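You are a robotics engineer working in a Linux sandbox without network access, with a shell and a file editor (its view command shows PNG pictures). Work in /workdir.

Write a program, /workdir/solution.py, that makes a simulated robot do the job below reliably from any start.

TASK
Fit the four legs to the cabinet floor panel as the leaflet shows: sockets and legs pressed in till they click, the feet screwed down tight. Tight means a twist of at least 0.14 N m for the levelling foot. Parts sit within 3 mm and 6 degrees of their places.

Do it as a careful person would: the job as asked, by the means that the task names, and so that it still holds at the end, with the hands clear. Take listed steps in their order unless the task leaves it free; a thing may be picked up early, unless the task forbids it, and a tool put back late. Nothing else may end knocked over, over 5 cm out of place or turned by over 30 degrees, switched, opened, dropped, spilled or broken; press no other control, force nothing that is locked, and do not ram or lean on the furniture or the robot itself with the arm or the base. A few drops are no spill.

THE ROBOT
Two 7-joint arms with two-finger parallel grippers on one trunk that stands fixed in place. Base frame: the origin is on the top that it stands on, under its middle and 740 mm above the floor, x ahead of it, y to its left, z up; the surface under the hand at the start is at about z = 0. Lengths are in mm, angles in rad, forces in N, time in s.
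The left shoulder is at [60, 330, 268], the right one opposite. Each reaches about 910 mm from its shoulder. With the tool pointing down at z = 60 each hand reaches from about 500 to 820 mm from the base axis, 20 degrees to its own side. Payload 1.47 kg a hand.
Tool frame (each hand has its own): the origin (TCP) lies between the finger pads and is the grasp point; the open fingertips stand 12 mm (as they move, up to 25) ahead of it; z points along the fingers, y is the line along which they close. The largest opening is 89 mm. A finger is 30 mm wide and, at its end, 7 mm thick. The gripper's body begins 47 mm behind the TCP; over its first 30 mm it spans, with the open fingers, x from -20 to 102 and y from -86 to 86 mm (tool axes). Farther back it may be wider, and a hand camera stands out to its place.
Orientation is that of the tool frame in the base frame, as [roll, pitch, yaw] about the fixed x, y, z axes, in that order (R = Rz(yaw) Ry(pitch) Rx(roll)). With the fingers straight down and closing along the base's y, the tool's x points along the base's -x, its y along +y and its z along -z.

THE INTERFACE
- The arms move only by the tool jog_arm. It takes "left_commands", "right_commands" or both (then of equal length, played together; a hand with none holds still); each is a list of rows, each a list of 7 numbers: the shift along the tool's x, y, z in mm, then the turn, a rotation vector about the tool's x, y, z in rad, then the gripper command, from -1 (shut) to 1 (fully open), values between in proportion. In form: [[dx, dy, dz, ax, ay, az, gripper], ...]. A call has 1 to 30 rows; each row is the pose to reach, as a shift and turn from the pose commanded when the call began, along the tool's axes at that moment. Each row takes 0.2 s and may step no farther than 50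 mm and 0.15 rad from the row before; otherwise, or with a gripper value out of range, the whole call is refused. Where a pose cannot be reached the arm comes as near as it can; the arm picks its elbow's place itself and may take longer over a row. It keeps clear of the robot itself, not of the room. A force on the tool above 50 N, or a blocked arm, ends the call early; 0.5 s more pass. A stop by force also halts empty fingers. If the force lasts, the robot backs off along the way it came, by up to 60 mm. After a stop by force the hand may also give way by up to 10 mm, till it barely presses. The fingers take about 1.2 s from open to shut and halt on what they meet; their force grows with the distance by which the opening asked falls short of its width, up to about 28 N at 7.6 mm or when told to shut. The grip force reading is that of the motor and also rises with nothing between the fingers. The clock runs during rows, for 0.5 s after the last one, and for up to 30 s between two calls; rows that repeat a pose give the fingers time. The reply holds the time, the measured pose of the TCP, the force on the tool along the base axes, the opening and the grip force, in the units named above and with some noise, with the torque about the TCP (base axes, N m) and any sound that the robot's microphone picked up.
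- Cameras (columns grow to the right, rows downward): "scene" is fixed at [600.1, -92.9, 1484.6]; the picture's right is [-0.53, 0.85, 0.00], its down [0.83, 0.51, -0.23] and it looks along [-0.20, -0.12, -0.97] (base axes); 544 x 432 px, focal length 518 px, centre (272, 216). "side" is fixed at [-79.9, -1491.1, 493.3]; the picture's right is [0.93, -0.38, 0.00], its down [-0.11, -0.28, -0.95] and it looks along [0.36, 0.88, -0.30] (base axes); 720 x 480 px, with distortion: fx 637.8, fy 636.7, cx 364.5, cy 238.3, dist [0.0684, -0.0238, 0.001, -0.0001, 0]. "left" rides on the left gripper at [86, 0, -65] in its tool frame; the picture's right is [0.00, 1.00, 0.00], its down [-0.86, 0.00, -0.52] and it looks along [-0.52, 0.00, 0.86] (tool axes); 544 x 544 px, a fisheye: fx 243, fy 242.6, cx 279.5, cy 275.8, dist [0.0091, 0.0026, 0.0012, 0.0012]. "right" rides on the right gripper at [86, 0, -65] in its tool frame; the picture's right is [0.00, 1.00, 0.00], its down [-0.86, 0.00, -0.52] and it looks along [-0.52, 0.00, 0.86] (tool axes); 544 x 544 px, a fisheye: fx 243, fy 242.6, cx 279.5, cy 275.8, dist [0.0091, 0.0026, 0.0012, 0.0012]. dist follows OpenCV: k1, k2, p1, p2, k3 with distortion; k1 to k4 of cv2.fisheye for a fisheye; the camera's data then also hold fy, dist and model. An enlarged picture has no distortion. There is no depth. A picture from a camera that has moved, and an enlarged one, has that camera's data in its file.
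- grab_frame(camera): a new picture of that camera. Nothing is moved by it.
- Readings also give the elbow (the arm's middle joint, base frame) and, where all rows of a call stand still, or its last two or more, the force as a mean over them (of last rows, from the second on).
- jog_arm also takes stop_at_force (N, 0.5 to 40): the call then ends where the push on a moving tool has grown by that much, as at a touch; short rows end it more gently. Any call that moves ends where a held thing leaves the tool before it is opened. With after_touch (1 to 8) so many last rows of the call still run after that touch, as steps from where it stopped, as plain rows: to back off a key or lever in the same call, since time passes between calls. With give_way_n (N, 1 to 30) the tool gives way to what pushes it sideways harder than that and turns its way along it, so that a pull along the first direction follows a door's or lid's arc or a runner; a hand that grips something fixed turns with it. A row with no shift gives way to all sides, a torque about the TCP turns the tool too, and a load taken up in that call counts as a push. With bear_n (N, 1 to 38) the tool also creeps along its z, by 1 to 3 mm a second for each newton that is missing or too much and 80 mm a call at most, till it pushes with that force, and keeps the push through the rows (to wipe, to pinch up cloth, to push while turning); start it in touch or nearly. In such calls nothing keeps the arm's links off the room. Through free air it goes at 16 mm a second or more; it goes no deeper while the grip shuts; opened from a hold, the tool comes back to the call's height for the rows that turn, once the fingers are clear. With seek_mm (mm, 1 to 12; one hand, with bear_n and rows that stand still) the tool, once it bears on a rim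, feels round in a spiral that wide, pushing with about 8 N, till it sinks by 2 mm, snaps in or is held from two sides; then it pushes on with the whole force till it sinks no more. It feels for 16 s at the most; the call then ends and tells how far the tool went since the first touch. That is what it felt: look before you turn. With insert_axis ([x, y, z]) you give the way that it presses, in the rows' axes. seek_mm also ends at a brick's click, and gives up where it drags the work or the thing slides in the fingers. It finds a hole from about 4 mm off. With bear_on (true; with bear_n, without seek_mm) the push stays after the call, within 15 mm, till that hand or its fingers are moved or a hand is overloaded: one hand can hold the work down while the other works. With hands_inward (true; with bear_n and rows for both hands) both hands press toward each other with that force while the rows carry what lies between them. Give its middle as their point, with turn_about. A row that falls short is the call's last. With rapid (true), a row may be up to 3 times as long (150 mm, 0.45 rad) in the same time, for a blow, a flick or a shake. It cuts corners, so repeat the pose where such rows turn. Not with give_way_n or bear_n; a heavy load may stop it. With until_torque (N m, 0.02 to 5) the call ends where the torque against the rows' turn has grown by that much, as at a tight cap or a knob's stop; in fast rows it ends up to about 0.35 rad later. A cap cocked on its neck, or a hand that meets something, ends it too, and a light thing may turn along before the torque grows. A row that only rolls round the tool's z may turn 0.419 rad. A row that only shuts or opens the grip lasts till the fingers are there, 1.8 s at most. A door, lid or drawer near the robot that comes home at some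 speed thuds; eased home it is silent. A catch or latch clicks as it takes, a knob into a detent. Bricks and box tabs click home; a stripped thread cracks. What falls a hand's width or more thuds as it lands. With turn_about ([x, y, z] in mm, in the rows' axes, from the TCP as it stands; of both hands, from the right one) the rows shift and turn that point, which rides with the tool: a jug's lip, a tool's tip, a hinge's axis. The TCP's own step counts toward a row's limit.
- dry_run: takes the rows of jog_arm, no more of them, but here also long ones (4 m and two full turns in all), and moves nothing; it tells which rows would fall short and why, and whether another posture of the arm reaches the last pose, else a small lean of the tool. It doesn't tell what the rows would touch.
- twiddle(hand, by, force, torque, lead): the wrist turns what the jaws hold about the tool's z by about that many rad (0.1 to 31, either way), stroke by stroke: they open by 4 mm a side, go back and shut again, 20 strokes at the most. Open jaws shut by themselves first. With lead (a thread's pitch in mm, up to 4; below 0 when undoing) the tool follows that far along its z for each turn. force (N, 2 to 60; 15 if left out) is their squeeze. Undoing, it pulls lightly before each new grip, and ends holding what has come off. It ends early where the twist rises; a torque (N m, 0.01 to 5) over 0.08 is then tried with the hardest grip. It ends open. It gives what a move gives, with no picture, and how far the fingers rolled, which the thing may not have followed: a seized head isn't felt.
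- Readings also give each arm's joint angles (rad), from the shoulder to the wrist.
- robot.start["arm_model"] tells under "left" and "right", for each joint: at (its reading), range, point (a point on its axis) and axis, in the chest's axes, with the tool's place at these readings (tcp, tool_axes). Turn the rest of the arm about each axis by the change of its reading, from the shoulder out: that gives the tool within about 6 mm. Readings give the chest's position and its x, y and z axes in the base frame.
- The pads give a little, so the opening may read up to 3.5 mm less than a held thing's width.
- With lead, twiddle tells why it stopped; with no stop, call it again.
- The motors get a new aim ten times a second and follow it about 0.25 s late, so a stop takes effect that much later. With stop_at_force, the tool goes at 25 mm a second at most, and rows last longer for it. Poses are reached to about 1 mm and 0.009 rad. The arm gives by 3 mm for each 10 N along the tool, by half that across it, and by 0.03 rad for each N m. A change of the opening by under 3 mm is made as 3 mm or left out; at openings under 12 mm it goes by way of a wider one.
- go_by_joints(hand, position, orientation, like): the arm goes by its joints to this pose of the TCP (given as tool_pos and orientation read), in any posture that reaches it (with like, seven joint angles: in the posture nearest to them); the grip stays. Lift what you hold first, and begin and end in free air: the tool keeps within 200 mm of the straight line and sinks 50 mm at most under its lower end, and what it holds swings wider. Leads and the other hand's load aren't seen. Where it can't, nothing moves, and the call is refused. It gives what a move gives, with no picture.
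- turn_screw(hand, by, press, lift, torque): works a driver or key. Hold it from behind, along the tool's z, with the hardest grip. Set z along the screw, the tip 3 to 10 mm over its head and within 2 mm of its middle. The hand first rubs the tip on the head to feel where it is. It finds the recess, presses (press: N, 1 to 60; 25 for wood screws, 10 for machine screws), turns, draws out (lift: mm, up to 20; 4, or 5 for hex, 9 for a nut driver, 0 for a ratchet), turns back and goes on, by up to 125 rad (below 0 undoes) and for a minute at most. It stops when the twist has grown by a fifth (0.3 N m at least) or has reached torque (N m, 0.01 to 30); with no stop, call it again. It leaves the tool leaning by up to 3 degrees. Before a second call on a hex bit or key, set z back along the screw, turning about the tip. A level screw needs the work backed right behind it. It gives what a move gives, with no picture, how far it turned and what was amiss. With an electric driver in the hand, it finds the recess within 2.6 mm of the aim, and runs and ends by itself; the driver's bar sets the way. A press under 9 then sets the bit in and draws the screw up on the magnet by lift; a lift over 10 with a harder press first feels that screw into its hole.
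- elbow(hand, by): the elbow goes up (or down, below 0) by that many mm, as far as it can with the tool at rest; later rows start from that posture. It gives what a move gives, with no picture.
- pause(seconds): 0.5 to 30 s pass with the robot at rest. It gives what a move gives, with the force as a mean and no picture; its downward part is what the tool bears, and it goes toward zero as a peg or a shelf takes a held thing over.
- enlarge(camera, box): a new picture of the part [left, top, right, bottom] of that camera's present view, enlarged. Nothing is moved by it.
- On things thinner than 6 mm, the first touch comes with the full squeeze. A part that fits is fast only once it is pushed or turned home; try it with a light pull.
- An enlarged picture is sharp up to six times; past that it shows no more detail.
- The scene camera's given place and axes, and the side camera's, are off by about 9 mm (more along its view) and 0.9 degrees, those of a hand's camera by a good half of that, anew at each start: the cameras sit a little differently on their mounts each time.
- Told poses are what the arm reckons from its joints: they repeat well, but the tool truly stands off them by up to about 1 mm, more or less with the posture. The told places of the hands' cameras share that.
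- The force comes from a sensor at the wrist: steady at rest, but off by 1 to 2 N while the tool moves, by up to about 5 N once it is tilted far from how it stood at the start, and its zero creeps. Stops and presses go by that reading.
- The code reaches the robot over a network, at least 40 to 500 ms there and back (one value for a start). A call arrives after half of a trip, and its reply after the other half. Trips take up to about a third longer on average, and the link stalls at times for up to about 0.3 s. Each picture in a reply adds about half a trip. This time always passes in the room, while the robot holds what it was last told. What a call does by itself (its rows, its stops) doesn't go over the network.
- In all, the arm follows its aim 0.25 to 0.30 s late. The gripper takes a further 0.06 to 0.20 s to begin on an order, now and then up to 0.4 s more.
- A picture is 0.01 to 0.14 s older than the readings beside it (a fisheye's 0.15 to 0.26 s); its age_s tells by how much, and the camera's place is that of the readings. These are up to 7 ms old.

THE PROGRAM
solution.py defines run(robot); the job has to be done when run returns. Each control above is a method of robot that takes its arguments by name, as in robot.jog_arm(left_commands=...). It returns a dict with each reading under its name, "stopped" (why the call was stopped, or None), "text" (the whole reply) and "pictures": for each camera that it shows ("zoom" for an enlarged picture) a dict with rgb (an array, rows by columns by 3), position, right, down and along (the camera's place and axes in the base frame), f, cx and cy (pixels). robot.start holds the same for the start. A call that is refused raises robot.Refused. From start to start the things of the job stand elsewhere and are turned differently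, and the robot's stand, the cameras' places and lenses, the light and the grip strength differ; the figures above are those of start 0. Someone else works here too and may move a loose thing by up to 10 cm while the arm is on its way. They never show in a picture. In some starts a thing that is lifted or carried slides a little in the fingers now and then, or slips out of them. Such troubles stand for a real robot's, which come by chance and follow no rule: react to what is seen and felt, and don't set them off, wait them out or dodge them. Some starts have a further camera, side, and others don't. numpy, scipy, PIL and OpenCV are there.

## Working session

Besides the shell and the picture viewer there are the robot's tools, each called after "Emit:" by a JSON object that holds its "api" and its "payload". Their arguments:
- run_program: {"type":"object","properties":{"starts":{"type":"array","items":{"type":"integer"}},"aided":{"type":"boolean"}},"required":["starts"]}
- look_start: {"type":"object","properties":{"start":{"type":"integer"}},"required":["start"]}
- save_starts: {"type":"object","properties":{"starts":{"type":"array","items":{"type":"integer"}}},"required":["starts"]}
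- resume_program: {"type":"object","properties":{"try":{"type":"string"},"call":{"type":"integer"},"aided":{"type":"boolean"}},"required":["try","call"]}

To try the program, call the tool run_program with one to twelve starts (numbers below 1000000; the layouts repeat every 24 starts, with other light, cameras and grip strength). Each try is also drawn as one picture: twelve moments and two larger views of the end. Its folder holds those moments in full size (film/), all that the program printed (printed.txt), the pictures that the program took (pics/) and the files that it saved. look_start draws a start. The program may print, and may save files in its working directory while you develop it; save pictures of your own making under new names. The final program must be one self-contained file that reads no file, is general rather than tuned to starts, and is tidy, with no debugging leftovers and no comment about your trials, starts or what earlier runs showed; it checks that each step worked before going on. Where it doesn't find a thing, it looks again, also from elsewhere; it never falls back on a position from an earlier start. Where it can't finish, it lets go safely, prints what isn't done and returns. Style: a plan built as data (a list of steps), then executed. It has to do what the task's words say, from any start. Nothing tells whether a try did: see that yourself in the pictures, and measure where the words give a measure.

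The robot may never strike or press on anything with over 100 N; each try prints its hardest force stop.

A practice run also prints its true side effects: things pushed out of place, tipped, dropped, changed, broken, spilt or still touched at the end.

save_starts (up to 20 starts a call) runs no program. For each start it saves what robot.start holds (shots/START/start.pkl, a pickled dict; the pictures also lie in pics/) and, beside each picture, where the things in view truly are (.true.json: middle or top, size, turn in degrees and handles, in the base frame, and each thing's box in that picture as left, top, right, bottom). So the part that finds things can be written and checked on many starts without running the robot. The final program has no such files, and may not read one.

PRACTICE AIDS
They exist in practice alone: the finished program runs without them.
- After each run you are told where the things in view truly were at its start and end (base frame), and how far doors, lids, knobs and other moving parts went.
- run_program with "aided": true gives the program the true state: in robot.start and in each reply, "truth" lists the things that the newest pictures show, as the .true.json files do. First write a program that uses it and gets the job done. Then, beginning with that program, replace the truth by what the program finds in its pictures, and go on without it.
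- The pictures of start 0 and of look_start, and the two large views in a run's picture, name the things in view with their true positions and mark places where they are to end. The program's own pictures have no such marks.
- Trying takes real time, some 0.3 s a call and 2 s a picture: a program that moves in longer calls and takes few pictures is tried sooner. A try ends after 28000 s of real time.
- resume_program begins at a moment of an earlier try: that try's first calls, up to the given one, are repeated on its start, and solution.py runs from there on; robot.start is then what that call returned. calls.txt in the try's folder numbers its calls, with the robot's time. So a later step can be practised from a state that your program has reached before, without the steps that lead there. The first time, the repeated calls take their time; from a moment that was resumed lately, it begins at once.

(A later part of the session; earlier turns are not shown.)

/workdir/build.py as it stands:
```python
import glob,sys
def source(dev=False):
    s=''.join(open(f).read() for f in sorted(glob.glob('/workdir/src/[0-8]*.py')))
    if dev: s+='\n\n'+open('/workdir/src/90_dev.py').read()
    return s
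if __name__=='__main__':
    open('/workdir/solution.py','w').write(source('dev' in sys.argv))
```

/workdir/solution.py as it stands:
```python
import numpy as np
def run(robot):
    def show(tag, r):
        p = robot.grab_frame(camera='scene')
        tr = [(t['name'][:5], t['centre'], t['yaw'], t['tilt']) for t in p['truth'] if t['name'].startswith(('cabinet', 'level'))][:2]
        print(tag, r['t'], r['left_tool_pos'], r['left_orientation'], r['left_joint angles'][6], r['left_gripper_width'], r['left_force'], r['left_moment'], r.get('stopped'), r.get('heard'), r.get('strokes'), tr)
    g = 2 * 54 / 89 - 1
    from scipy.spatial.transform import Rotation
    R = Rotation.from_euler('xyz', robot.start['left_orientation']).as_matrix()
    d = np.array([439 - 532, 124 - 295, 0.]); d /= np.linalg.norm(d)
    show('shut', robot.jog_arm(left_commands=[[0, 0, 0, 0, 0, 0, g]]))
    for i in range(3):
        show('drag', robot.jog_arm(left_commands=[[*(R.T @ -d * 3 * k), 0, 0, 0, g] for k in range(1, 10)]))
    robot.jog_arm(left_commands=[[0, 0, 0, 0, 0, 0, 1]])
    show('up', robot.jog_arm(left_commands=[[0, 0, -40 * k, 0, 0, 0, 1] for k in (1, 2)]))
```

Emit:
{"api": "resume_program", "payload": {"try": "037_start118", "call": 484, "aided": true}}

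```text
start 118: the program ran to its end; ended at 1030 s after 11 calls; force stops 0; side effects: none; picture: runs/041_start118/film.png
truly, at the start (base frame, mm): cabinet floor panel middle [439.0, 123.0, 9.0], turned 88.0 degrees; corner socket middle [865.0, 13.0, 22.0], turned -37.0 degrees; threaded leg middle [624.0, -133.0, 16.0], turned -126.0 degrees; levelling foot middle [663.0, 39.0, 20.0], turned 32.0 degrees; corner socket middle [-118.0, 13.0, 22.0], turned 178.0 degrees; threaded leg middle [172.0, 279.0, 16.0], turned -176.0 degrees; levelling foot middle [232.0, -109.0, 20.0], turned -14.0 degrees; corner socket middle [645.0, 172.0, 22.0], turned 147.0 degrees; threaded leg middle [884.0, -90.0, 16.0], turned 93.0 degrees; levelling foot middle [738.0, -202.0, 20.0], turned -133.0 degrees; corner socket middle [71.0, 145.0, 22.0], turned 78.0 degrees; threaded leg middle [163.0, -171.0, 16.0], turned -90.0 degrees; levelling foot middle [130.0, -16.0, 20.0], turned -3.0 degrees; leaflet middle [413.0, -333.0, 133.0], turned 178.0 degrees; carpenter pencil middle [899.0, -387.0, 4.0], turned 166.0 degrees
truly, at the end (base frame, mm): cabinet floor panel middle [475.0, 190.0, 9.0], turned 87.0 degrees; corner socket middle [552.0, 11.0, 28.0], turned 29.0 degrees; threaded leg middle [382.0, 19.0, 76.0], turned 66.0 degrees; levelling foot middle [568.0, 361.0, 129.0], turned -72.0 degrees; corner socket middle [399.0, 369.0, 28.0], turned -41.0 degrees; threaded leg middle [399.0, 369.0, 76.0], turned 33.0 degrees; levelling foot middle [382.0, 19.0, 121.0], turned -1.0 degrees; corner socket middle [568.0, 361.0, 28.0], turned 146.0 degrees; threaded leg middle [568.0, 361.0, 76.0], turned -65.0 degrees; levelling foot middle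 [552.0, 11.0, 121.0], turned -135.0 degrees; corner socket middle [382.0, 19.0, 28.0], turned 73.0 degrees; threaded leg middle [552.0, 11.0, 76.0], turned 55.0 degrees; levelling foot middle [399.0, 369.0, 121.0], turned 11.0 degrees; leaflet middle [413.0, -333.0, 133.0], turned 178.0 degrees; carpenter pencil middle [899.0, -387.0, 4.0], turned 166.0 degrees
shut 1019.4 [531.9, 294.7, 149.2] [-3.116, 0.012, 0.721] 0.789 57.2 [0.2, 0.0, 0.1] [-0.01, 0.04, -0.01] None None None [('cabin', [439.0, 124.0, 9.0], 88.0, 0), ('level', [532.0, 295.0, 129.0], -72.0, 0)]
drag 1021.9 [543.6, 313.9, 149.0] [-3.119, 0.016, 0.715] 0.731 57.2 [-3.0, -5.6, 1.3] [-0.05, 0.02, -0.05] None None None [('cabin', [450.0, 143.0, 9.0], 87.0, 0), ('level', [543.0, 314.0, 129.0], -72.0, 0)]
drag 1024.3 [556.1, 337.5, 148.9] [-3.119, 0.016, 0.714] 0.675 57.2 [-3.7, -6.6, 1.3] [-0.05, 0.0, -0.03] None None None [('cabin', [463.0, 166.0, 9.0], 87.0, 0), ('level', [556.0, 337.0, 129.0], -72.0, 0)]
drag 1026.8 [569.3, 361.5, 148.6] [-3.119, 0.017, 0.715] 0.621 57.2 [-2.5, -5.7, -0.3] [-0.07, 0.0, -0.02] None None None [('cabin', [475.0, 190.0, 9.0], 87.0, 0), ('level', [569.0, 361.0, 129.0], -72.0, 0)]
up 1029.6 [571.8, 364.2, 229.0] [-3.116, 0.007, 0.716] 0.637 88.8 [-0.3, -0.2, -0.3] [0.04, -0.02, -0.02] None None None [('cabin', [475.0, 190.0, 9.0], 87.0, 0), ('level', [568.0, 361.0, 129.0], -72.0, 0)]
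```

```bash
cd /workdir; python3 build.py; cmp solution.py final_037.py && cmp solution.py runs/037_start108/solution.py && echo same
```

```text
same
```

Emit:
{"api": "run_program", "payload": {"starts": [240,241,242,243,244,245,246,247,248,249,250,251], "aided": false}}

```text
start 240: the program ran to its end; ended at 1052 s after 397 calls; force stops 0; side effects: none; picture: runs/042_start240/film.png
truly, at the start (base frame, mm): cabinet floor panel middle [300.0, -231.0, 9.0], turned -88.0 degrees; corner socket middle [192.0, 101.0, 22.0], turned -10.0 degrees; threaded leg middle [531.0, -22.0, 16.0], turned 112.0 degrees; levelling foot middle [598.0, 118.0, 20.0], turned -113.0 degrees; corner socket middle [357.0, -729.0, 22.0], turned -16.0 degrees; threaded leg middle [63.0, -476.0, 16.0], turned -128.0 degrees; levelling foot middle [246.0, -553.0, 20.0], turned 96.0 degrees; corner socket middle [429.0, 80.0, 22.0], turned -22.0 degrees; threaded leg middle [286.0, 223.0, 16.0], turned -102.0 degrees; levelling foot middle [470.0, 164.0, 20.0], turned -5.0 degrees; corner socket middle [568.0, -645.0, 22.0], turned 138.0 degrees; threaded leg middle [36.0, -587.0, 16.0], turned 146.0 degrees; levelling foot middle [516.0, -521.0, 20.0], turned -93.0 degrees; leaflet middle [692.0, -237.0, 133.0], turned -86.0 degrees
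truly, at the end (base frame, mm): cabinet floor panel middle [301.0, -230.0, 9.0], turned -88.0 degrees; corner socket middle [209.0, -59.0, 28.0], turned -38.0 degrees; threaded leg middle [379.0, -52.0, 76.0], turned 29.0 degrees; levelling foot middle [379.0, -52.0, 121.0], turned -123.0 degrees; corner socket middle [224.0, -409.0, 28.0], turned -63.0 degrees; threaded leg middle [224.0, -409.0, 76.0], turned -32.0 degrees; levelling foot middle [224.0, -409.0, 121.0], turned 131.0 degrees; corner socket middle [379.0, -52.0, 28.0], turned -24.0 degrees; threaded leg middle [209.0, -59.0, 76.0], turned 59.0 degrees; levelling foot middle [209.0, -59.0, 121.0], turned -75.0 degrees; corner socket middle [393.0, -402.0, 28.0], turned 149.0 degrees; threaded leg middle [393.0, -402.0, 76.0], turned -31.0 degrees; levelling foot middle [393.0, -402.0, 121.0], turned -89.0 degrees
Done: find the panel
Done: calibrate the left camera
Done: calibrate the right camera
Done: find the parts
Done: press in socket 1
Done: press in socket 2
Done: press in socket 3
Done: press in socket 4
Done: press in leg 1
Done: press in leg 2
Done: press in leg 3
Done: press in leg 4
Done: screw down foot 1
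Done: screw down foot 2
Done: screw down foot 3
Done: screw down foot 4
Done: take the hands away

start 241: the program ran to its end; ended at 1001 s after 421 calls; force stops 0; side effects: none; picture: runs/042_start241/film.png
truly, at the start (base frame, mm): cabinet floor panel middle [316.0, 300.0, 9.0], turned -93.0 degrees; corner socket middle [-25.0, 624.0, 22.0], turned -47.0 degrees; threaded leg middle [288.0, 660.0, 16.0], turned -65.0 degrees; levelling foot middle [81.0, 552.0, 20.0], turned 171.0 degrees; corner socket middle [37.0, 131.0, 22.0], turned -98.0 degrees; threaded leg middle [434.0, -14.0, 16.0], turned -120.0 degrees; levelling foot middle [558.0, -80.0, 20.0], turned 38.0 degrees; corner socket middle [471.0, 602.0, 22.0], turned 103.0 degrees; threaded leg middle [186.0, 605.0, 16.0], turned -106.0 degrees; levelling foot middle [273.0, 781.0, 20.0], turned -71.0 degrees; corner socket middle [122.0, -78.0, 22.0], turned 88.0 degrees; threaded leg middle [311.0, -115.0, 16.0], turned 2.0 degrees; levelling foot middle [256.0, -38.0, 20.0], turned 38.0 degrees; leaflet middle [618.0, 207.0, 133.0], turned -87.0 degrees; tape measure middle [691.0, -213.0, 17.0], turned -65.0 degrees
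truly, at the end (base frame, mm): cabinet floor panel middle [316.0, 300.0, 9.0], turned -93.0 degrees; corner socket middle [239.0, 479.0, 28.0], turned -126.0 degrees; threaded leg middle [409.0, 471.0, 76.0], turned 24.0 degrees; levelling foot middle [239.0, 479.0, 121.0], turned 173.0 degrees; corner socket middle [223.0, 129.0, 28.0], turned -59.0 degrees; threaded leg middle [393.0, 122.0, 76.0], turned -51.0 degrees; levelling foot middle [393.0, 122.0, 121.0], turned 9.0 degrees; corner socket middle [409.0, 471.0, 28.0], turned 84.0 degrees; threaded leg middle [239.0, 479.0, 76.0], turned 38.0 degrees; levelling foot middle [409.0, 471.0, 121.0], turned -101.0 degrees; corner socket middle [393.0, 122.0, 28.0], turned 134.0 degrees; threaded leg middle [223.0, 129.0, 76.0], turned -61.0 degrees; levelling foot middle [223.0, 129.0, 121.0], turned 74.0 degrees
Done: find the panel
Done: calibrate the left camera
Done: calibrate the right camera
Done: find the parts
press in socket 1: the fingers did not get round the socket
Done: press in socket 1
Done: press in socket 2
Done: press in socket 3
Done: press in socket 4
Done: press in leg 1
Done: press in leg 2
Done: press in leg 3
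Done: press in leg 4
Done: screw down foot 1
Done: screw down foot 2
Done: screw down foot 3
Done: screw down foot 4
Done: take the hands away

start 242: the program ran to its end; ended at 974 s after 417 calls; force stops 0; side effects: none; picture: runs/042_start242/film.png
truly, at the start (base frame, mm): cabinet floor panel middle [290.0, 300.0, 9.0], turned -90.0 degrees; corner socket middle [36.0, 541.0, 22.0], turned -2.0 degrees; threaded leg middle [436.0, 711.0, 16.0], turned -65.0 degrees; levelling foot middle [131.0, 792.0, 20.0], turned -129.0 degrees; corner socket middle [37.0, 188.0, 22.0], turned 67.0 degrees; threaded leg middle [221.0, -38.0, 16.0], turned 167.0 degrees; levelling foot middle [293.0, -179.0, 20.0], turned 42.0 degrees; corner socket middle [226.0, 724.0, 22.0], turned 79.0 degrees; threaded leg middle [433.0, 554.0, 16.0], turned -68.0 degrees; levelling foot middle [7.0, 637.0, 20.0], turned 153.0 degrees; corner socket middle [475.0, -166.0, 22.0], turned 130.0 degrees; threaded leg middle [260.0, 23.0, 16.0], turned -1.0 degrees; levelling foot middle [440.0, -37.0, 20.0], turned -144.0 degrees; leaflet middle [644.0, 351.0, 133.0], turned -96.0 degrees; tape measure middle [691.0, -212.0, 17.0], turned -65.0 degrees
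truly, at the end (base frame, mm): cabinet floor panel middle [290.0, 302.0, 9.0], turned -90.0 degrees; corner socket middle [204.0, 477.0, 28.0], turned -20.0 degrees; threaded leg middle [204.0, 477.0, 76.0], turned 42.0 degrees; levelling foot middle [374.0, 477.0, 121.0], turned 143.0 degrees; corner socket middle [206.0, 127.0, 28.0], turned -153.0 degrees; threaded leg middle [206.0, 127.0, 76.0], turned -40.0 degrees; levelling foot middle [206.0, 127.0, 121.0], turned 54.0 degrees; corner socket middle [374.0, 477.0, 28.0], turned 22.0 degrees; threaded leg middle [374.0, 477.0, 76.0], turned 34.0 degrees; levelling foot middle [204.0, 477.0, 121.0], turned 96.0 degrees; corner socket middle [376.0, 127.0, 28.0], turned 150.0 degrees; threaded leg middle [376.0, 127.0, 76.0], turned -62.0 degrees; levelling foot middle [376.0, 127.0, 121.0], turned -144.0 degrees
Done: find the panel
Done: calibrate the left camera
Done: calibrate the right camera
Done: find the parts
Done: press in socket 1
Done: press in socket 2
Done: press in socket 3
Done: press in socket 4
Done: press in leg 1
Done: press in leg 2
Done: press in leg 3
Done: press in leg 4
Done: screw down foot 1
Done: screw down foot 2
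Done: screw down foot 3
Done: screw down foot 4
Done: take the hands away

start 243: the program ran to its end; ended at 1089 s after 405 calls; force stops 0; side effects: none; picture: runs/042_start243/film.png
truly, at the start (base frame, mm): cabinet floor panel middle [386.0, -263.0, 9.0], turned -93.0 degrees; corner socket middle [315.0, 170.0, 22.0], turned -168.0 degrees; threaded leg middle [150.0, 8.0, 16.0], turned 81.0 degrees; levelling foot middle [403.0, 233.0, 20.0], turned 19.0 degrees; corner socket middle [114.0, -503.0, 22.0], turned -133.0 degrees; threaded leg middle [168.0, -692.0, 16.0], turned -123.0 degrees; levelling foot middle [461.0, -661.0, 20.0], turned -64.0 degrees; corner socket middle [176.0, 211.0, 22.0], turned -78.0 degrees; threaded leg middle [550.0, 101.0, 16.0], turned 58.0 degrees; levelling foot middle [316.0, 72.0, 20.0], turned -122.0 degrees; corner socket middle [271.0, -708.0, 22.0], turned -126.0 degrees; threaded leg middle [297.0, -536.0, 16.0], turned 176.0 degrees; levelling foot middle [459.0, -549.0, 20.0], turned -162.0 degrees; leaflet middle [657.0, -340.0, 133.0], turned -93.0 degrees
truly, at the end (base frame, mm): cabinet floor panel middle [386.0, -262.0, 9.0], turned -93.0 degrees; corner socket middle [311.0, -82.0, 28.0], turned 143.0 degrees; threaded leg middle [311.0, -82.0, 76.0], turned 53.0 degrees; levelling foot middle [311.0, -82.0, 121.0], turned -27.0 degrees; corner socket middle [292.0, -432.0, 28.0], turned -78.0 degrees; threaded leg middle [292.0, -432.0, 76.0], turned -39.0 degrees; levelling foot middle [292.0, -432.0, 121.0], turned -35.0 degrees; corner socket middle [481.0, -92.0, 28.0], turned -61.0 degrees; threaded leg middle [481.0, -92.0, 76.0], turned 8.0 degrees;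 levelling foot middle [481.0, -92.0, 121.0], turned -154.0 degrees; corner socket middle [462.0, -441.0, 28.0], turned -82.0 degrees; threaded leg middle [462.0, -441.0, 76.0], turned -70.0 degrees; levelling foot middle [462.0, -441.0, 121.0], turned 169.0 degrees
Done: find the panel
Done: calibrate the left camera
Done: calibrate the right camera
Done: find the parts
Done: press in socket 1
Done: press in socket 2
Done: press in socket 3
Done: press in socket 4
Done: press in leg 1
Done: press in leg 2
Done: press in leg 3
Done: press in leg 4
Done: screw down foot 1
Done: screw down foot 2
Done: screw down foot 3
Done: screw down foot 4
Done: take the hands away

start 244: the program ran to its end; ended at 963 s after 410 calls; force stops 0; side effects: none; picture: runs/042_start244/film.png
truly, at the start (base frame, mm): cabinet floor panel middle [353.0, 154.0, 9.0], turned -92.0 degrees; corner socket middle [547.0, 438.0, 22.0], turned -36.0 degrees; threaded leg middle [138.0, 152.0, 16.0], turned -70.0 degrees; levelling foot middle [276.0, 513.0, 20.0], turned -47.0 degrees; corner socket middle [98.0, -216.0, 22.0], turned 57.0 degrees; threaded leg middle [561.0, -164.0, 16.0], turned -158.0 degrees; levelling foot middle [382.0, -145.0, 20.0], turned -107.0 degrees; corner socket middle [392.0, 477.0, 22.0], turned -99.0 degrees; threaded leg middle [449.0, 569.0, 16.0], turned 4.0 degrees; levelling foot middle [169.0, 577.0, 20.0], turned -19.0 degrees; corner socket middle [319.0, -263.0, 22.0], turned 110.0 degrees; threaded leg middle [212.0, -302.0, 16.0], turned -20.0 degrees; levelling foot middle [228.0, -122.0, 20.0], turned -86.0 degrees; leaflet middle [672.0, 158.0, 133.0], turned -93.0 degrees
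truly, at the end (base frame, mm): cabinet floor panel middle [352.0, 154.0, 9.0], turned -92.0 degrees; corner socket middle [442.0, 327.0, 28.0], turned -32.0 degrees; threaded leg middle [262.0, -18.0, 76.0], turned -66.0 degrees; levelling foot middle [442.0, 327.0, 121.0], turned -108.0 degrees; corner socket middle [262.0, -18.0, 28.0], turned 39.0 degrees; threaded leg middle [432.0, -23.0, 76.0], turned -95.0 degrees; levelling foot middle [432.0, -23.0, 121.0], turned -91.0 degrees; corner socket middle [272.0, 332.0, 28.0], turned -141.0 degrees; threaded leg middle [442.0, 327.0, 76.0], turned -78.0 degrees; levelling foot middle [272.0, 332.0, 121.0], turned -126.0 degrees; corner socket middle [432.0, -23.0, 28.0], turned 124.0 degrees; threaded leg middle [272.0, 332.0, 76.0], turned -63.0 degrees; levelling foot middle [262.0, -18.0, 121.0], turned -70.0 degrees
Done: find the panel
Done: calibrate the left camera
Done: calibrate the right camera
Done: find the parts
Done: press in socket 1
Done: press in socket 2
Done: press in socket 3
Done: press in socket 4
Done: press in leg 1
Done: press in leg 2
Done: press in leg 3
Done: press in leg 4
Done: screw down foot 1
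Done: screw down foot 2
Done: screw down foot 3
Done: screw down foot 4
Done: take the hands away

start 245: the program ran to its end; ended at 1041 s after 436 calls; force stops 0; side effects: none; picture: runs/042_start245/film.png
truly, at the start (base frame, mm): cabinet floor panel middle [366.0, 92.0, 9.0], turned -88.0 degrees; corner socket middle [275.0, 408.0, 22.0], turned 37.0 degrees; threaded leg middle [399.0, 421.0, 16.0], turned -117.0 degrees; levelling foot middle [495.0, 568.0, 20.0], turned 155.0 degrees; corner socket middle [196.0, -350.0, 22.0], turned -59.0 degrees; threaded leg middle [285.0, -224.0, 16.0], turned -17.0 degrees; levelling foot middle [368.0, -385.0, 20.0], turned -179.0 degrees; corner socket middle [79.0, 120.0, 22.0], turned 131.0 degrees; threaded leg middle [309.0, 585.0, 16.0], turned -149.0 degrees; levelling foot middle [528.0, 391.0, 20.0], turned 38.0 degrees; corner socket middle [68.0, -118.0, 22.0], turned 178.0 degrees; threaded leg middle [393.0, -260.0, 16.0], turned 148.0 degrees; levelling foot middle [536.0, -328.0, 20.0], turned 5.0 degrees; leaflet middle [627.0, -8.0, 133.0], turned -88.0 degrees; carpenter pencil middle [737.0, 599.0, 4.0], turned -104.0 degrees
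truly, at the end (base frame, mm): cabinet floor panel middle [366.0, 94.0, 9.0], turned -88.0 degrees; corner socket middle [445.0, 271.0, 28.0], turned -10.0 degrees; threaded leg middle [445.0, 271.0, 76.0], turned -78.0 degrees; levelling foot middle [275.0, 265.0, 121.0], turned 114.0 degrees; corner socket middle [457.0, -78.0, 28.0], turned -29.0 degrees; threaded leg middle [287.0, -84.0, 76.0], turned 44.0 degrees; levelling foot middle [287.0, -84.0, 121.0], turned -114.0 degrees; corner socket middle [275.0, 265.0, 28.0], turned 55.0 degrees; threaded leg middle [275.0, 265.0, 76.0], turned -19.0 degrees; levelling foot middle [445.0, 271.0, 121.0], turned 12.0 degrees; corner socket middle [287.0, -84.0, 28.0], turned 157.0 degrees; threaded leg middle [457.0, -78.0, 76.0], turned -137.0 degrees; levelling foot middle [457.0, -78.0, 121.0], turned 70.0 degrees
Done: find the panel
Done: calibrate the left camera
Done: calibrate the right camera
Done: find the parts
Done: press in socket 1
press in socket 2: the fingers did not get round the socket
Done: press in socket 2
Done: press in socket 3
Done: press in socket 4
Done: press in leg 1
Done: press in leg 2
Done: press in leg 3
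Done: press in leg 4
Done: screw down foot 1
Done: screw down foot 2
Done: screw down foot 3
Done: screw down foot 4
Done: take the hands away

start 246: the program ran to its end; ended at 957 s after 424 calls; force stops 0; side effects: none; picture: runs/042_start246/film.png
truly, at the start (base frame, mm): cabinet floor panel middle [283.0, 304.0, 9.0], turned -90.0 degrees; corner socket middle [96.0, 516.0, 22.0], turned 79.0 degrees; threaded leg middle [170.0, 682.0, 16.0], turned 53.0 degrees; levelling foot middle [311.0, 590.0, 20.0], turned 98.0 degrees; corner socket middle [456.0, -54.0, 22.0], turned 156.0 degrees; threaded leg middle [269.0, -150.0, 16.0], turned -165.0 degrees; levelling foot middle [142.0, 4.0, 20.0], turned -1.0 degrees; corner socket middle [408.0, 626.0, 22.0], turned -153.0 degrees; threaded leg middle [6.0, 727.0, 16.0], turned 176.0 degrees; levelling foot middle [-1.0, 557.0, 20.0], turned -143.0 degrees; corner socket middle [130.0, -132.0, 22.0], turned -6.0 degrees; threaded leg middle [471.0, 116.0, 16.0], turned -107.0 degrees; levelling foot middle [290.0, 9.0, 20.0], turned -45.0 degrees; leaflet middle [620.0, 271.0, 133.0], turned -89.0 degrees
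truly, at the end (base frame, mm): cabinet floor panel middle [284.0, 304.0, 9.0], turned -90.0 degrees; corner socket middle [199.0, 479.0, 28.0], turned 17.0 degrees; threaded leg middle [369.0, 479.0, 76.0], turned 35.0 degrees; levelling foot middle [369.0, 479.0, 121.0], turned 80.0 degrees; corner socket middle [200.0, 129.0, 28.0], turned 155.0 degrees; threaded leg middle [200.0, 129.0, 76.0], turned 26.0 degrees; levelling foot middle [200.0, 129.0, 121.0], turned -42.0 degrees; corner socket middle [369.0, 479.0, 28.0], turned -172.0 degrees; threaded leg middle [199.0, 479.0, 76.0], turned 15.0 degrees; levelling foot middle [199.0, 479.0, 121.0], turned 130.0 degrees; corner socket middle [370.0, 129.0, 28.0], turned -33.0 degrees; threaded leg middle [370.0, 129.0, 76.0], turned -35.0 degrees; levelling foot middle [370.0, 129.0, 121.0], turned -27.0 degrees
Done: find the panel
Done: calibrate the left camera
Done: calibrate the right camera
Done: find the parts
press in socket 1: a socket has slipped out of the left hand
Done: press in socket 1
Done: press in socket 2
Done: press in socket 3
Done: press in socket 4
Done: press in leg 1
Done: press in leg 2
Done: press in leg 3
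Done: press in leg 4
Done: screw down foot 1
Done: screw down foot 2
Done: screw down foot 3
Done: screw down foot 4
Done: take the hands away

start 247: the program ran to its end; ended at 1050 s after 437 calls; force stops 0; side effects: none; picture: runs/042_start247/film.png
truly, at the start (base frame, mm): cabinet floor panel middle [343.0, 269.0, 9.0], turned -91.0 degrees; corner socket middle [78.0, 465.0, 22.0], turned -70.0 degrees; threaded leg middle [216.0, 757.0, 16.0], turned -37.0 degrees; levelling foot middle [376.0, 576.0, 20.0], turned -86.0 degrees; corner socket middle [126.0, 175.0, 22.0], turned -159.0 degrees; threaded leg middle [606.0, 17.0, 16.0], turned -20.0 degrees; levelling foot middle [300.0, -43.0, 20.0], turned -94.0 degrees; corner socket middle [236.0, 608.0, 22.0], turned -52.0 degrees; threaded leg middle [562.0, 616.0, 16.0], turned 12.0 degrees; levelling foot middle [375.0, 727.0, 20.0], turned 144.0 degrees; corner socket middle [304.0, -122.0, 22.0], turned 90.0 degrees; threaded leg middle [462.0, -83.0, 16.0], turned -176.0 degrees; levelling foot middle [129.0, -87.0, 20.0], turned 64.0 degrees; leaflet middle [643.0, 351.0, 133.0], turned -91.0 degrees
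truly, at the end (base frame, mm): cabinet floor panel middle [343.0, 269.0, 9.0], turned -91.0 degrees; corner socket middle [262.0, 446.0, 28.0], turned -117.0 degrees; threaded leg middle [262.0, 446.0, 76.0], turned 26.0 degrees; levelling foot middle [432.0, 442.0, 121.0], turned -133.0 degrees; corner socket middle [254.0, 96.0, 28.0], turned -50.0 degrees; threaded leg middle [424.0, 93.0, 76.0], turned -52.0 degrees; levelling foot middle [424.0, 93.0, 121.0], turned -112.0 degrees; corner socket middle [432.0, 442.0, 28.0], turned -107.0 degrees; threaded leg middle [432.0, 442.0, 76.0], turned 43.0 degrees; levelling foot middle [262.0, 446.0, 121.0], turned 132.0 degrees; corner socket middle [424.0, 93.0, 28.0], turned 111.0 degrees; threaded leg middle [254.0, 96.0, 76.0], turned -79.0 degrees; levelling foot middle [254.0, 96.0, 121.0], turned 78.0 degrees
Done: find the panel
Done: calibrate the left camera
Done: calibrate the right camera
Done: find the parts
Done: press in socket 1
Done: press in socket 2
Done: press in socket 3
Done: press in socket 4
Done: press in leg 1
press in leg 2: a leg has slipped out of the left hand
Done: press in leg 2
Done: press in leg 3
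press in leg 4: the leg has to be taken in another way
Done: press in leg 4
Done: screw down foot 1
Done: screw down foot 2
Done: screw down foot 3
Done: screw down foot 4
Done: take the hands away

start 248: the program ran to its end; ended at 1178 s after 486 calls; force stops 0; side effects: none; picture: runs/042_start248/film.png
truly, at the start (base frame, mm): cabinet floor panel middle [340.0, 250.0, 9.0], turned -90.0 degrees; corner socket middle [370.0, 624.0, 22.0], turned 47.0 degrees; threaded leg middle [261.0, 666.0, 16.0], turned 98.0 degrees; levelling foot middle [159.0, 438.0, 20.0], turned -5.0 degrees; corner socket middle [221.0, -35.0, 22.0], turned 160.0 degrees; threaded leg middle [378.0, -68.0, 16.0], turned -122.0 degrees; levelling foot middle [68.0, 183.0, 20.0], turned -150.0 degrees; corner socket middle [266.0, 545.0, 22.0], turned -169.0 degrees; threaded leg middle [509.0, 586.0, 16.0], turned 29.0 degrees; levelling foot middle [505.0, 749.0, 20.0], turned -95.0 degrees; corner socket middle [159.0, -133.0, 22.0], turned -103.0 degrees; threaded leg middle [109.0, -23.0, 16.0], turned 68.0 degrees; levelling foot middle [248.0, -269.0, 20.0], turned 126.0 degrees; leaflet middle [641.0, 146.0, 133.0], turned -89.0 degrees
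truly, at the end (base frame, mm): cabinet floor panel middle [339.0, 250.0, 9.0], turned -90.0 degrees; corner socket middle [424.0, 425.0, 28.0], turned 6.0 degrees; threaded leg middle [254.0, 425.0, 76.0], turned 14.0 degrees; levelling foot middle [254.0, 425.0, 121.0], turned -163.0 degrees; corner socket middle [254.0, 75.0, 28.0], turned 141.0 degrees; threaded leg middle [424.0, 75.0, 76.0], turned -63.0 degrees; levelling foot middle [424.0, 425.0, 121.0], turned -110.0 degrees; corner socket middle [254.0, 425.0, 28.0], turned 129.0 degrees; threaded leg middle [424.0, 425.0, 76.0], turned -19.0 degrees; levelling foot middle [424.0, 75.0, 121.0], turned 164.0 degrees; corner socket middle [424.0, 75.0, 28.0], turned -72.0 degrees; threaded leg middle [254.0, 75.0, 76.0], turned -56.0 degrees; levelling foot middle [254.0, 75.0, 121.0], turned 107.0 degrees
Done: find the panel
Done: calibrate the left camera
Done: calibrate the right camera
Done: find the parts
Done: press in socket 1
Done: press in socket 2
Done: press in socket 3
Done: press in socket 4
Done: press in leg 1
Done: press in leg 2
Done: press in leg 3
Done: press in leg 4
Done: screw down foot 1
screw down foot 2: a foot has slipped out of the left hand
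Done: screw down foot 2
Done: screw down foot 3
screw down foot 4: the foot has to be taken in another way
Done: screw down foot 4
Done: take the hands away

start 249: the program ran to its end; ended at 1299 s after 645 calls; force stops 0; side effects: none; picture: runs/042_start249/film.png
truly, at the start (base frame, mm): cabinet floor panel middle [340.0, -250.0, 9.0], turned -90.0 degrees; corner socket middle [391.0, 213.0, 22.0], turned -9.0 degrees; threaded leg middle [358.0, 47.0, 16.0], turned 153.0 degrees; levelling foot middle [121.0, -104.0, 20.0], turned 79.0 degrees; corner socket middle [431.0, -670.0, 22.0], turned -60.0 degrees; threaded leg middle [533.0, -382.0, 16.0], turned 89.0 degrees; levelling foot middle [230.0, -549.0, 20.0], turned 31.0 degrees; corner socket middle [238.0, 164.0, 22.0], turned -100.0 degrees; threaded leg middle [472.0, 49.0, 16.0], turned -125.0 degrees; levelling foot middle [140.0, 65.0, 20.0], turned 177.0 degrees; corner socket middle [41.0, -513.0, 22.0], turned 58.0 degrees; threaded leg middle [323.0, -707.0, 16.0], turned 125.0 degrees; levelling foot middle [450.0, -552.0, 20.0], turned -30.0 degrees; leaflet middle [685.0, -208.0, 133.0], turned -85.0 degrees
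truly, at the end (base frame, mm): cabinet floor panel middle [341.0, -249.0, 9.0], turned -90.0 degrees; corner socket middle [425.0, -74.0, 28.0], turned -25.0 degrees; threaded leg middle [255.0, -75.0, 76.0], turned 28.0 degrees; levelling foot middle [425.0, -74.0, 121.0], turned 40.0 degrees; corner socket middle [426.0, -424.0, 28.0], turned -35.0 degrees; threaded leg middle [426.0, -424.0, 76.0], turned -21.0 degrees; levelling foot middle [256.0, -425.0, 121.0], turned 47.0 degrees; corner socket middle [255.0, -75.0, 28.0], turned -105.0 degrees; threaded leg middle [425.0, -74.0, 76.0], turned -127.0 degrees; levelling foot middle [255.0, -75.0, 121.0], turned 133.0 degrees; corner socket middle [256.0, -425.0, 28.0], turned 147.0 degrees; threaded leg middle [256.0, -425.0, 76.0], turned -26.0 degrees; levelling foot middle [426.0, -424.0, 121.0], turned -11.0 degrees
Done: find the panel
Done: calibrate the left camera
Done: calibrate the right camera
Done: find the parts
Done: press in socket 1
Done: press in socket 2
Done: press in socket 3
Done: press in socket 4
Done: press in leg 1
Done: press in leg 2
Done: press in leg 3
Done: press in leg 4
screw down foot 1: the left arm does not take up the posture asked for
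Done: screw down foot 1
Done: screw down foot 2
Done: screw down foot 3
screw down foot 4: the left arm does not take up the posture asked for
screw down foot 4: the left arm does not take up the posture asked for
screw down foot 4: the left arm does not take up the posture asked for
screw down foot 4: the left arm does not take up the posture asked for
Done: screw down foot 4
Done: take the hands away

start 250: the program ran to its end; ended at 1048 s after 421 calls; force stops 0; side effects: none; picture: runs/042_start250/film.png
truly, at the start (base frame, mm): cabinet floor panel middle [340.0, 250.0, 9.0], turned -90.0 degrees; corner socket middle [344.0, 738.0, 22.0], turned 1.0 degrees; threaded leg middle [415.0, 585.0, 16.0], turned -97.0 degrees; levelling foot middle [107.0, 645.0, 20.0], turned 179.0 degrees; corner socket middle [108.0, 8.0, 22.0], turned 169.0 degrees; threaded leg middle [518.0, 122.0, 16.0], turned 83.0 degrees; levelling foot middle [145.0, -143.0, 20.0], turned 122.0 degrees; corner socket middle [149.0, 487.0, 22.0], turned -41.0 degrees; threaded leg middle [361.0, 565.0, 16.0], turned -89.0 degrees; levelling foot middle [478.0, 691.0, 20.0], turned 105.0 degrees; corner socket middle [83.0, 110.0, 22.0], turned -7.0 degrees; threaded leg middle [569.0, -143.0, 16.0], turned 4.0 degrees; levelling foot middle [310.0, -105.0, 20.0], turned 111.0 degrees; leaflet middle [696.0, 274.0, 133.0], turned -88.0 degrees
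truly, at the end (base frame, mm): cabinet floor panel middle [340.0, 251.0, 9.0], turned -90.0 degrees; corner socket middle [425.0, 426.0, 28.0], turned -53.0 degrees; threaded leg middle [425.0, 426.0, 76.0], turned -8.0 degrees; levelling foot middle [255.0, 425.0, 121.0], turned 123.0 degrees; corner socket middle [426.0, 76.0, 28.0], turned -163.0 degrees; threaded leg middle [426.0, 76.0, 76.0], turned -34.0 degrees; levelling foot middle [256.0, 75.0, 121.0], turned 170.0 degrees; corner socket middle [255.0, 425.0, 28.0], turned -88.0 degrees; threaded leg middle [255.0, 425.0, 76.0], turned 12.0 degrees; levelling foot middle [425.0, 426.0, 121.0], turned 45.0 degrees; corner socket middle [256.0, 75.0, 28.0], turned 54.0 degrees; threaded leg middle [256.0, 75.0, 76.0], turned -33.0 degrees; levelling foot middle [426.0, 76.0, 121.0], turned 114.0 degrees
Done: find the panel
Done: calibrate the left camera
Done: calibrate the right camera
Done: find the parts
Done: press in socket 1
Done: press in socket 2
Done: press in socket 3
Done: press in socket 4
Done: press in leg 1
Done: press in leg 2
Done: press in leg 3
Done: press in leg 4
Done: screw down foot 1
Done: screw down foot 2
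Done: screw down foot 3
Done: screw down foot 4
Done: take the hands away

start 251: the program ran to its end; ended at 1005 s after 426 calls; force stops 0; side effects: none; picture: runs/042_start251/film.png
truly, at the start (base frame, mm): cabinet floor panel middle [366.0, 71.0, 9.0], turned -89.0 degrees; corner socket middle [232.0, 361.0, 22.0], turned -58.0 degrees; threaded leg middle [166.0, 33.0, 16.0], turned -106.0 degrees; levelling foot middle [277.0, 470.0, 20.0], turned 22.0 degrees; corner socket middle [190.0, -336.0, 22.0], turned 157.0 degrees; threaded leg middle [286.0, -245.0, 16.0], turned -13.0 degrees; levelling foot middle [576.0, -283.0, 20.0], turned -174.0 degrees; corner socket middle [519.0, 377.0, 22.0], turned -105.0 degrees; threaded leg middle [345.0, 377.0, 16.0], turned -179.0 degrees; levelling foot middle [30.0, 186.0, 20.0], turned 113.0 degrees; corner socket middle [345.0, -459.0, 22.0], turned 30.0 degrees; threaded leg middle [490.0, -227.0, 16.0], turned -86.0 degrees; levelling foot middle [310.0, -324.0, 20.0], turned -177.0 degrees; leaflet middle [667.0, 5.0, 133.0], turned -99.0 degrees
truly, at the end (base frame, mm): cabinet floor panel middle [366.0, 71.0, 9.0], turned -89.0 degrees; corner socket middle [279.0, 245.0, 28.0], turned -127.0 degrees; threaded leg middle [279.0, 245.0, 76.0], turned -35.0 degrees; levelling foot middle [279.0, 245.0, 121.0], turned -36.0 degrees; corner socket middle [282.0, -105.0, 28.0], turned 83.0 degrees; threaded leg middle [282.0, -105.0, 76.0], turned 12.0 degrees; levelling foot middle [452.0, -103.0, 121.0], turned 144.0 degrees; corner socket middle [449.0, 247.0, 28.0], turned -107.0 degrees; threaded leg middle [449.0, 247.0, 76.0], turned 24.0 degrees; levelling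 foot middle [449.0, 247.0, 121.0], turned -168.0 degrees; corner socket middle [452.0, -103.0, 28.0], turned 70.0 degrees; threaded leg middle [452.0, -103.0, 76.0], turned 55.0 degrees; levelling foot middle [282.0, -105.0, 121.0], turned -128.0 degrees
Done: find the panel
Done: calibrate the left camera
Done: calibrate the right camera
Done: find the parts
Done: press in socket 1
Done: press in socket 2
Done: press in socket 3
Done: press in socket 4
Done: press in leg 1
Done: press in leg 2
Done: press in leg 3
Done: press in leg 4
Done: screw down foot 1
Done: screw down foot 2
Done: screw down foot 3
Done: screw down foot 4
Done: take the hands away
```

```bash
cd /workdir; python3 - <<'E'
import glob
from PIL import Image, ImageDraw
runs=sorted(glob.glob('runs/037_*'))+sorted(glob.glob('runs/042_*'))
W=Image.new('RGB',(6*320,4*254))
for i,r in enumerate(runs):
    im=Image.open(sorted(glob.glob(r+'/film/*.png'))[-1]).convert('RGB').resize((320,254),Image.LANCZOS)
    ImageDraw.Draw(im).text((4,4),r[9:],fill=(255,255,0))
    W.paste(im,((i%6)*320,(i//6)*254))
W.save('m1.png')
E
awk '$2>480' runs/042_start249/calls.txt | awk '{printf "%s", substr($4,1,2)=="go"?"G":substr($4,1,2)=="gr"?"P":substr($4,1,1)} END{print ""}'
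```

```text
tjtjtjjtjtjtjtjtjtjjpPGGpPjjjjGpPjjjjjjtjtjtjtjtjtjtjtjtjtjjpPGpPjjjjGpPjjjjjjtjtjtjtjtjtjtjtjtjtjjpPGGGGGjjjjjjjGGjjjjjjjGjjGGpPGpPGpPGpPGGGpPGGGGpPGpPGjjjjjjGGpPGGpPGpPGGpPGpPGGGpPGpPGpPGGpPGpPGpPGpPGpPGGGpPGGGpPGGGGGGjjjjjjGGGGpPGGpPGpPGGpPGpPGGGpPGpPGpPGGpPGpPGpPGpPGpPGpPGGGpPGGGGGpPjjjjGGpPjjjjjjtjtjtjtjtjtjtjtjtjtjjpPGG
```

View /workdir/m1.png

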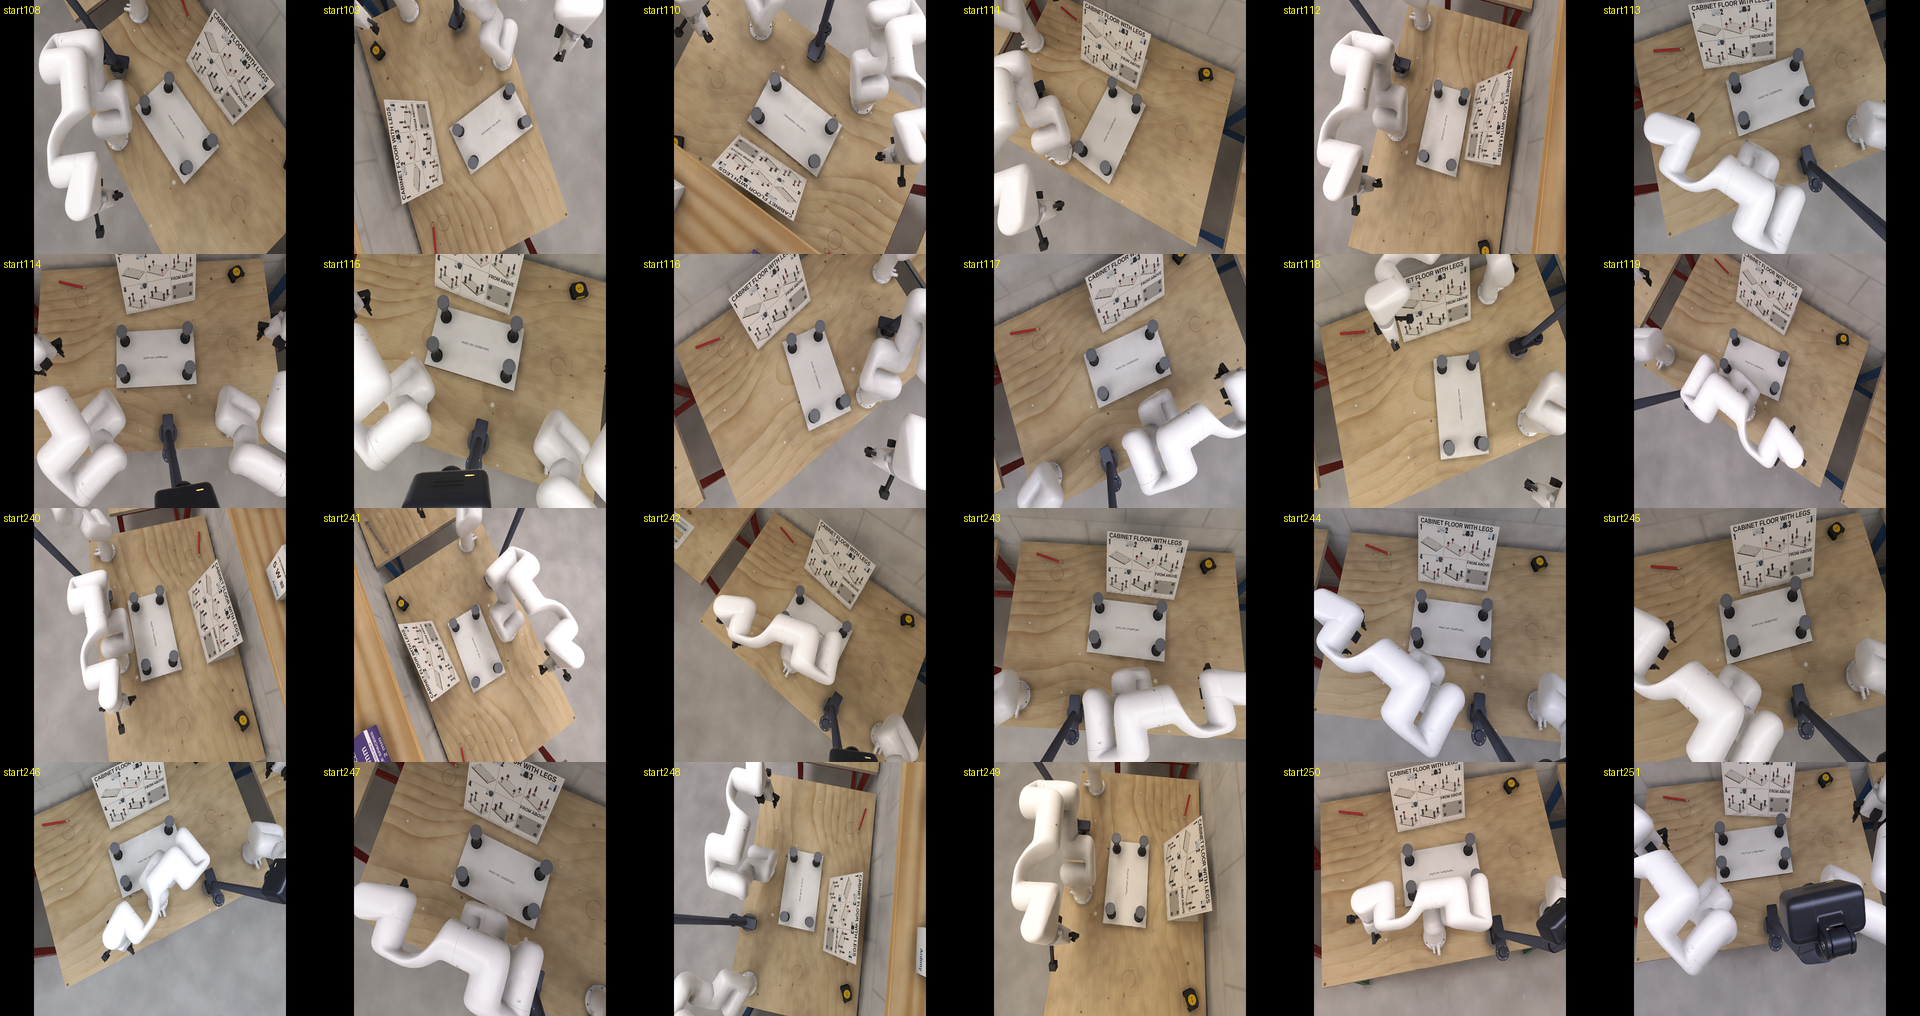

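View /workdir/runs/042_start249/film.png

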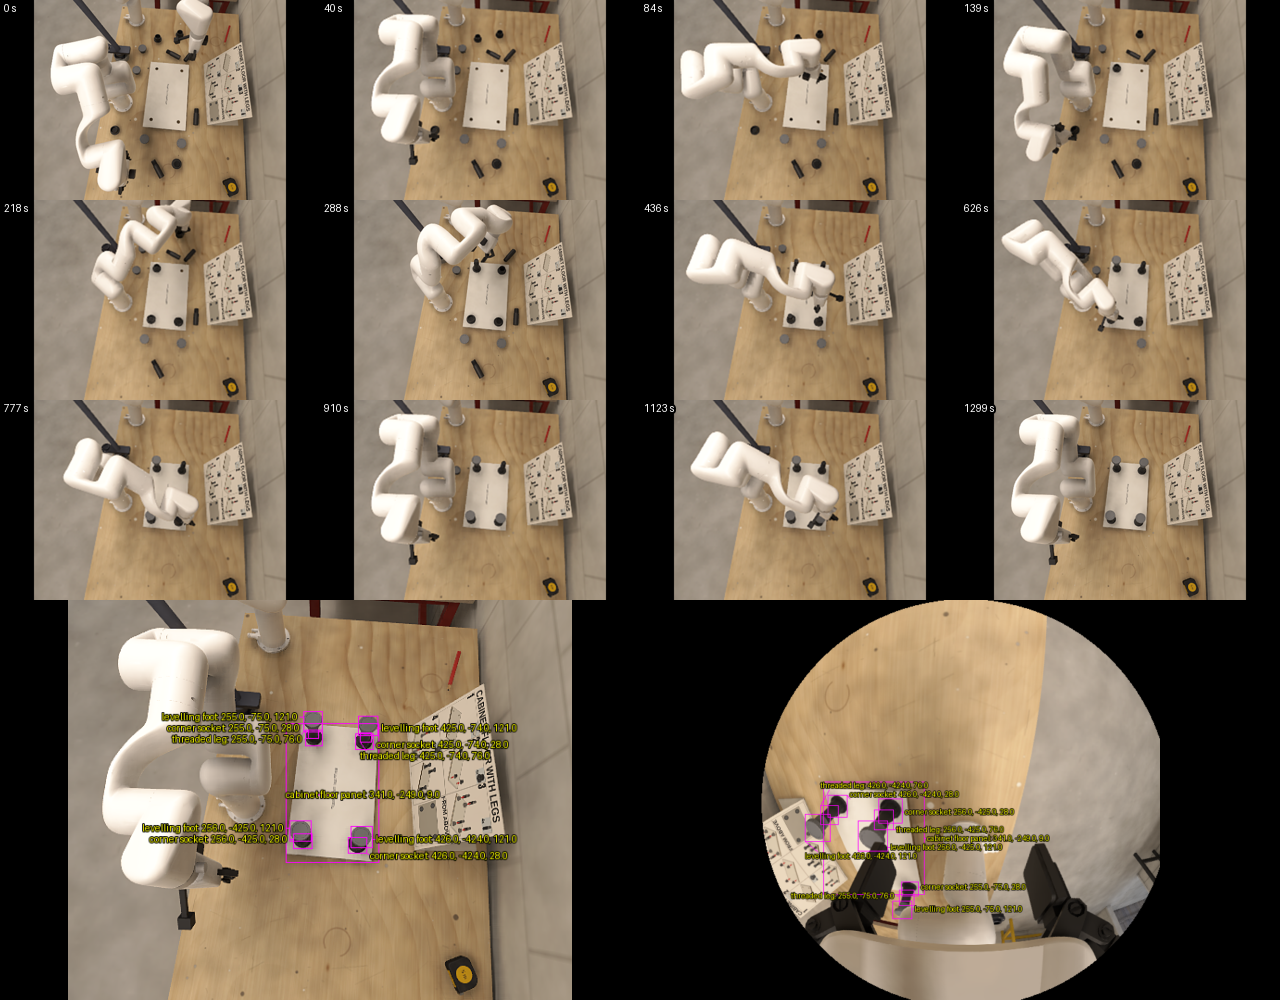

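```bash
cd /workdir; python3 build.py dev
```

```text
(no output)
```

Emit:
{"api": "run_program", "payload": {"starts": [249], "aided": true}}

```text
start 249: the program ran to its end; ended at 1004 s after 415 calls; force stops 0; side effects: none; picture: runs/043_start249/film.png
truly, at the start (base frame, mm): cabinet floor panel middle [340.0, -250.0, 9.0], turned -90.0 degrees; corner socket middle [391.0, 213.0, 22.0], turned -9.0 degrees; threaded leg middle [358.0, 47.0, 16.0], turned 153.0 degrees; levelling foot middle [121.0, -104.0, 20.0], turned 79.0 degrees; corner socket middle [431.0, -670.0, 22.0], turned -60.0 degrees; threaded leg middle [533.0, -382.0, 16.0], turned 89.0 degrees; levelling foot middle [230.0, -549.0, 20.0], turned 31.0 degrees; corner socket middle [238.0, 164.0, 22.0], turned -100.0 degrees; threaded leg middle [472.0, 49.0, 16.0], turned -125.0 degrees; levelling foot middle [140.0, 65.0, 20.0], turned 177.0 degrees; corner socket middle [41.0, -513.0, 22.0], turned 58.0 degrees; threaded leg middle [323.0, -707.0, 16.0], turned 125.0 degrees; levelling foot middle [450.0, -552.0, 20.0], turned -30.0 degrees; leaflet middle [685.0, -208.0, 133.0], turned -85.0 degrees
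truly, at the end (base frame, mm): cabinet floor panel middle [340.0, -249.0, 9.0], turned -90.0 degrees; corner socket middle [425.0, -74.0, 28.0], turned -26.0 degrees; threaded leg middle [255.0, -75.0, 76.0], turned 44.0 degrees; levelling foot middle [425.0, -74.0, 121.0], turned -2.0 degrees; corner socket middle [426.0, -424.0, 28.0], turned -34.0 degrees; threaded leg middle [426.0, -424.0, 76.0], turned -17.0 degrees; levelling foot middle [256.0, -425.0, 121.0], turned 18.0 degrees; corner socket middle [255.0, -75.0, 28.0], turned -99.0 degrees; threaded leg middle [425.0, -74.0, 76.0], turned -134.0 degrees; levelling foot middle [255.0, -75.0, 121.0], turned 164.0 degrees; corner socket middle [256.0, -425.0, 28.0], turned 142.0 degrees; threaded leg middle [256.0, -425.0, 76.0], turned -61.0 degrees; levelling foot middle [426.0, -424.0, 121.0], turned -25.0 degrees
#246 screw down foot 1: the left arm does not take up the posture asked for
```

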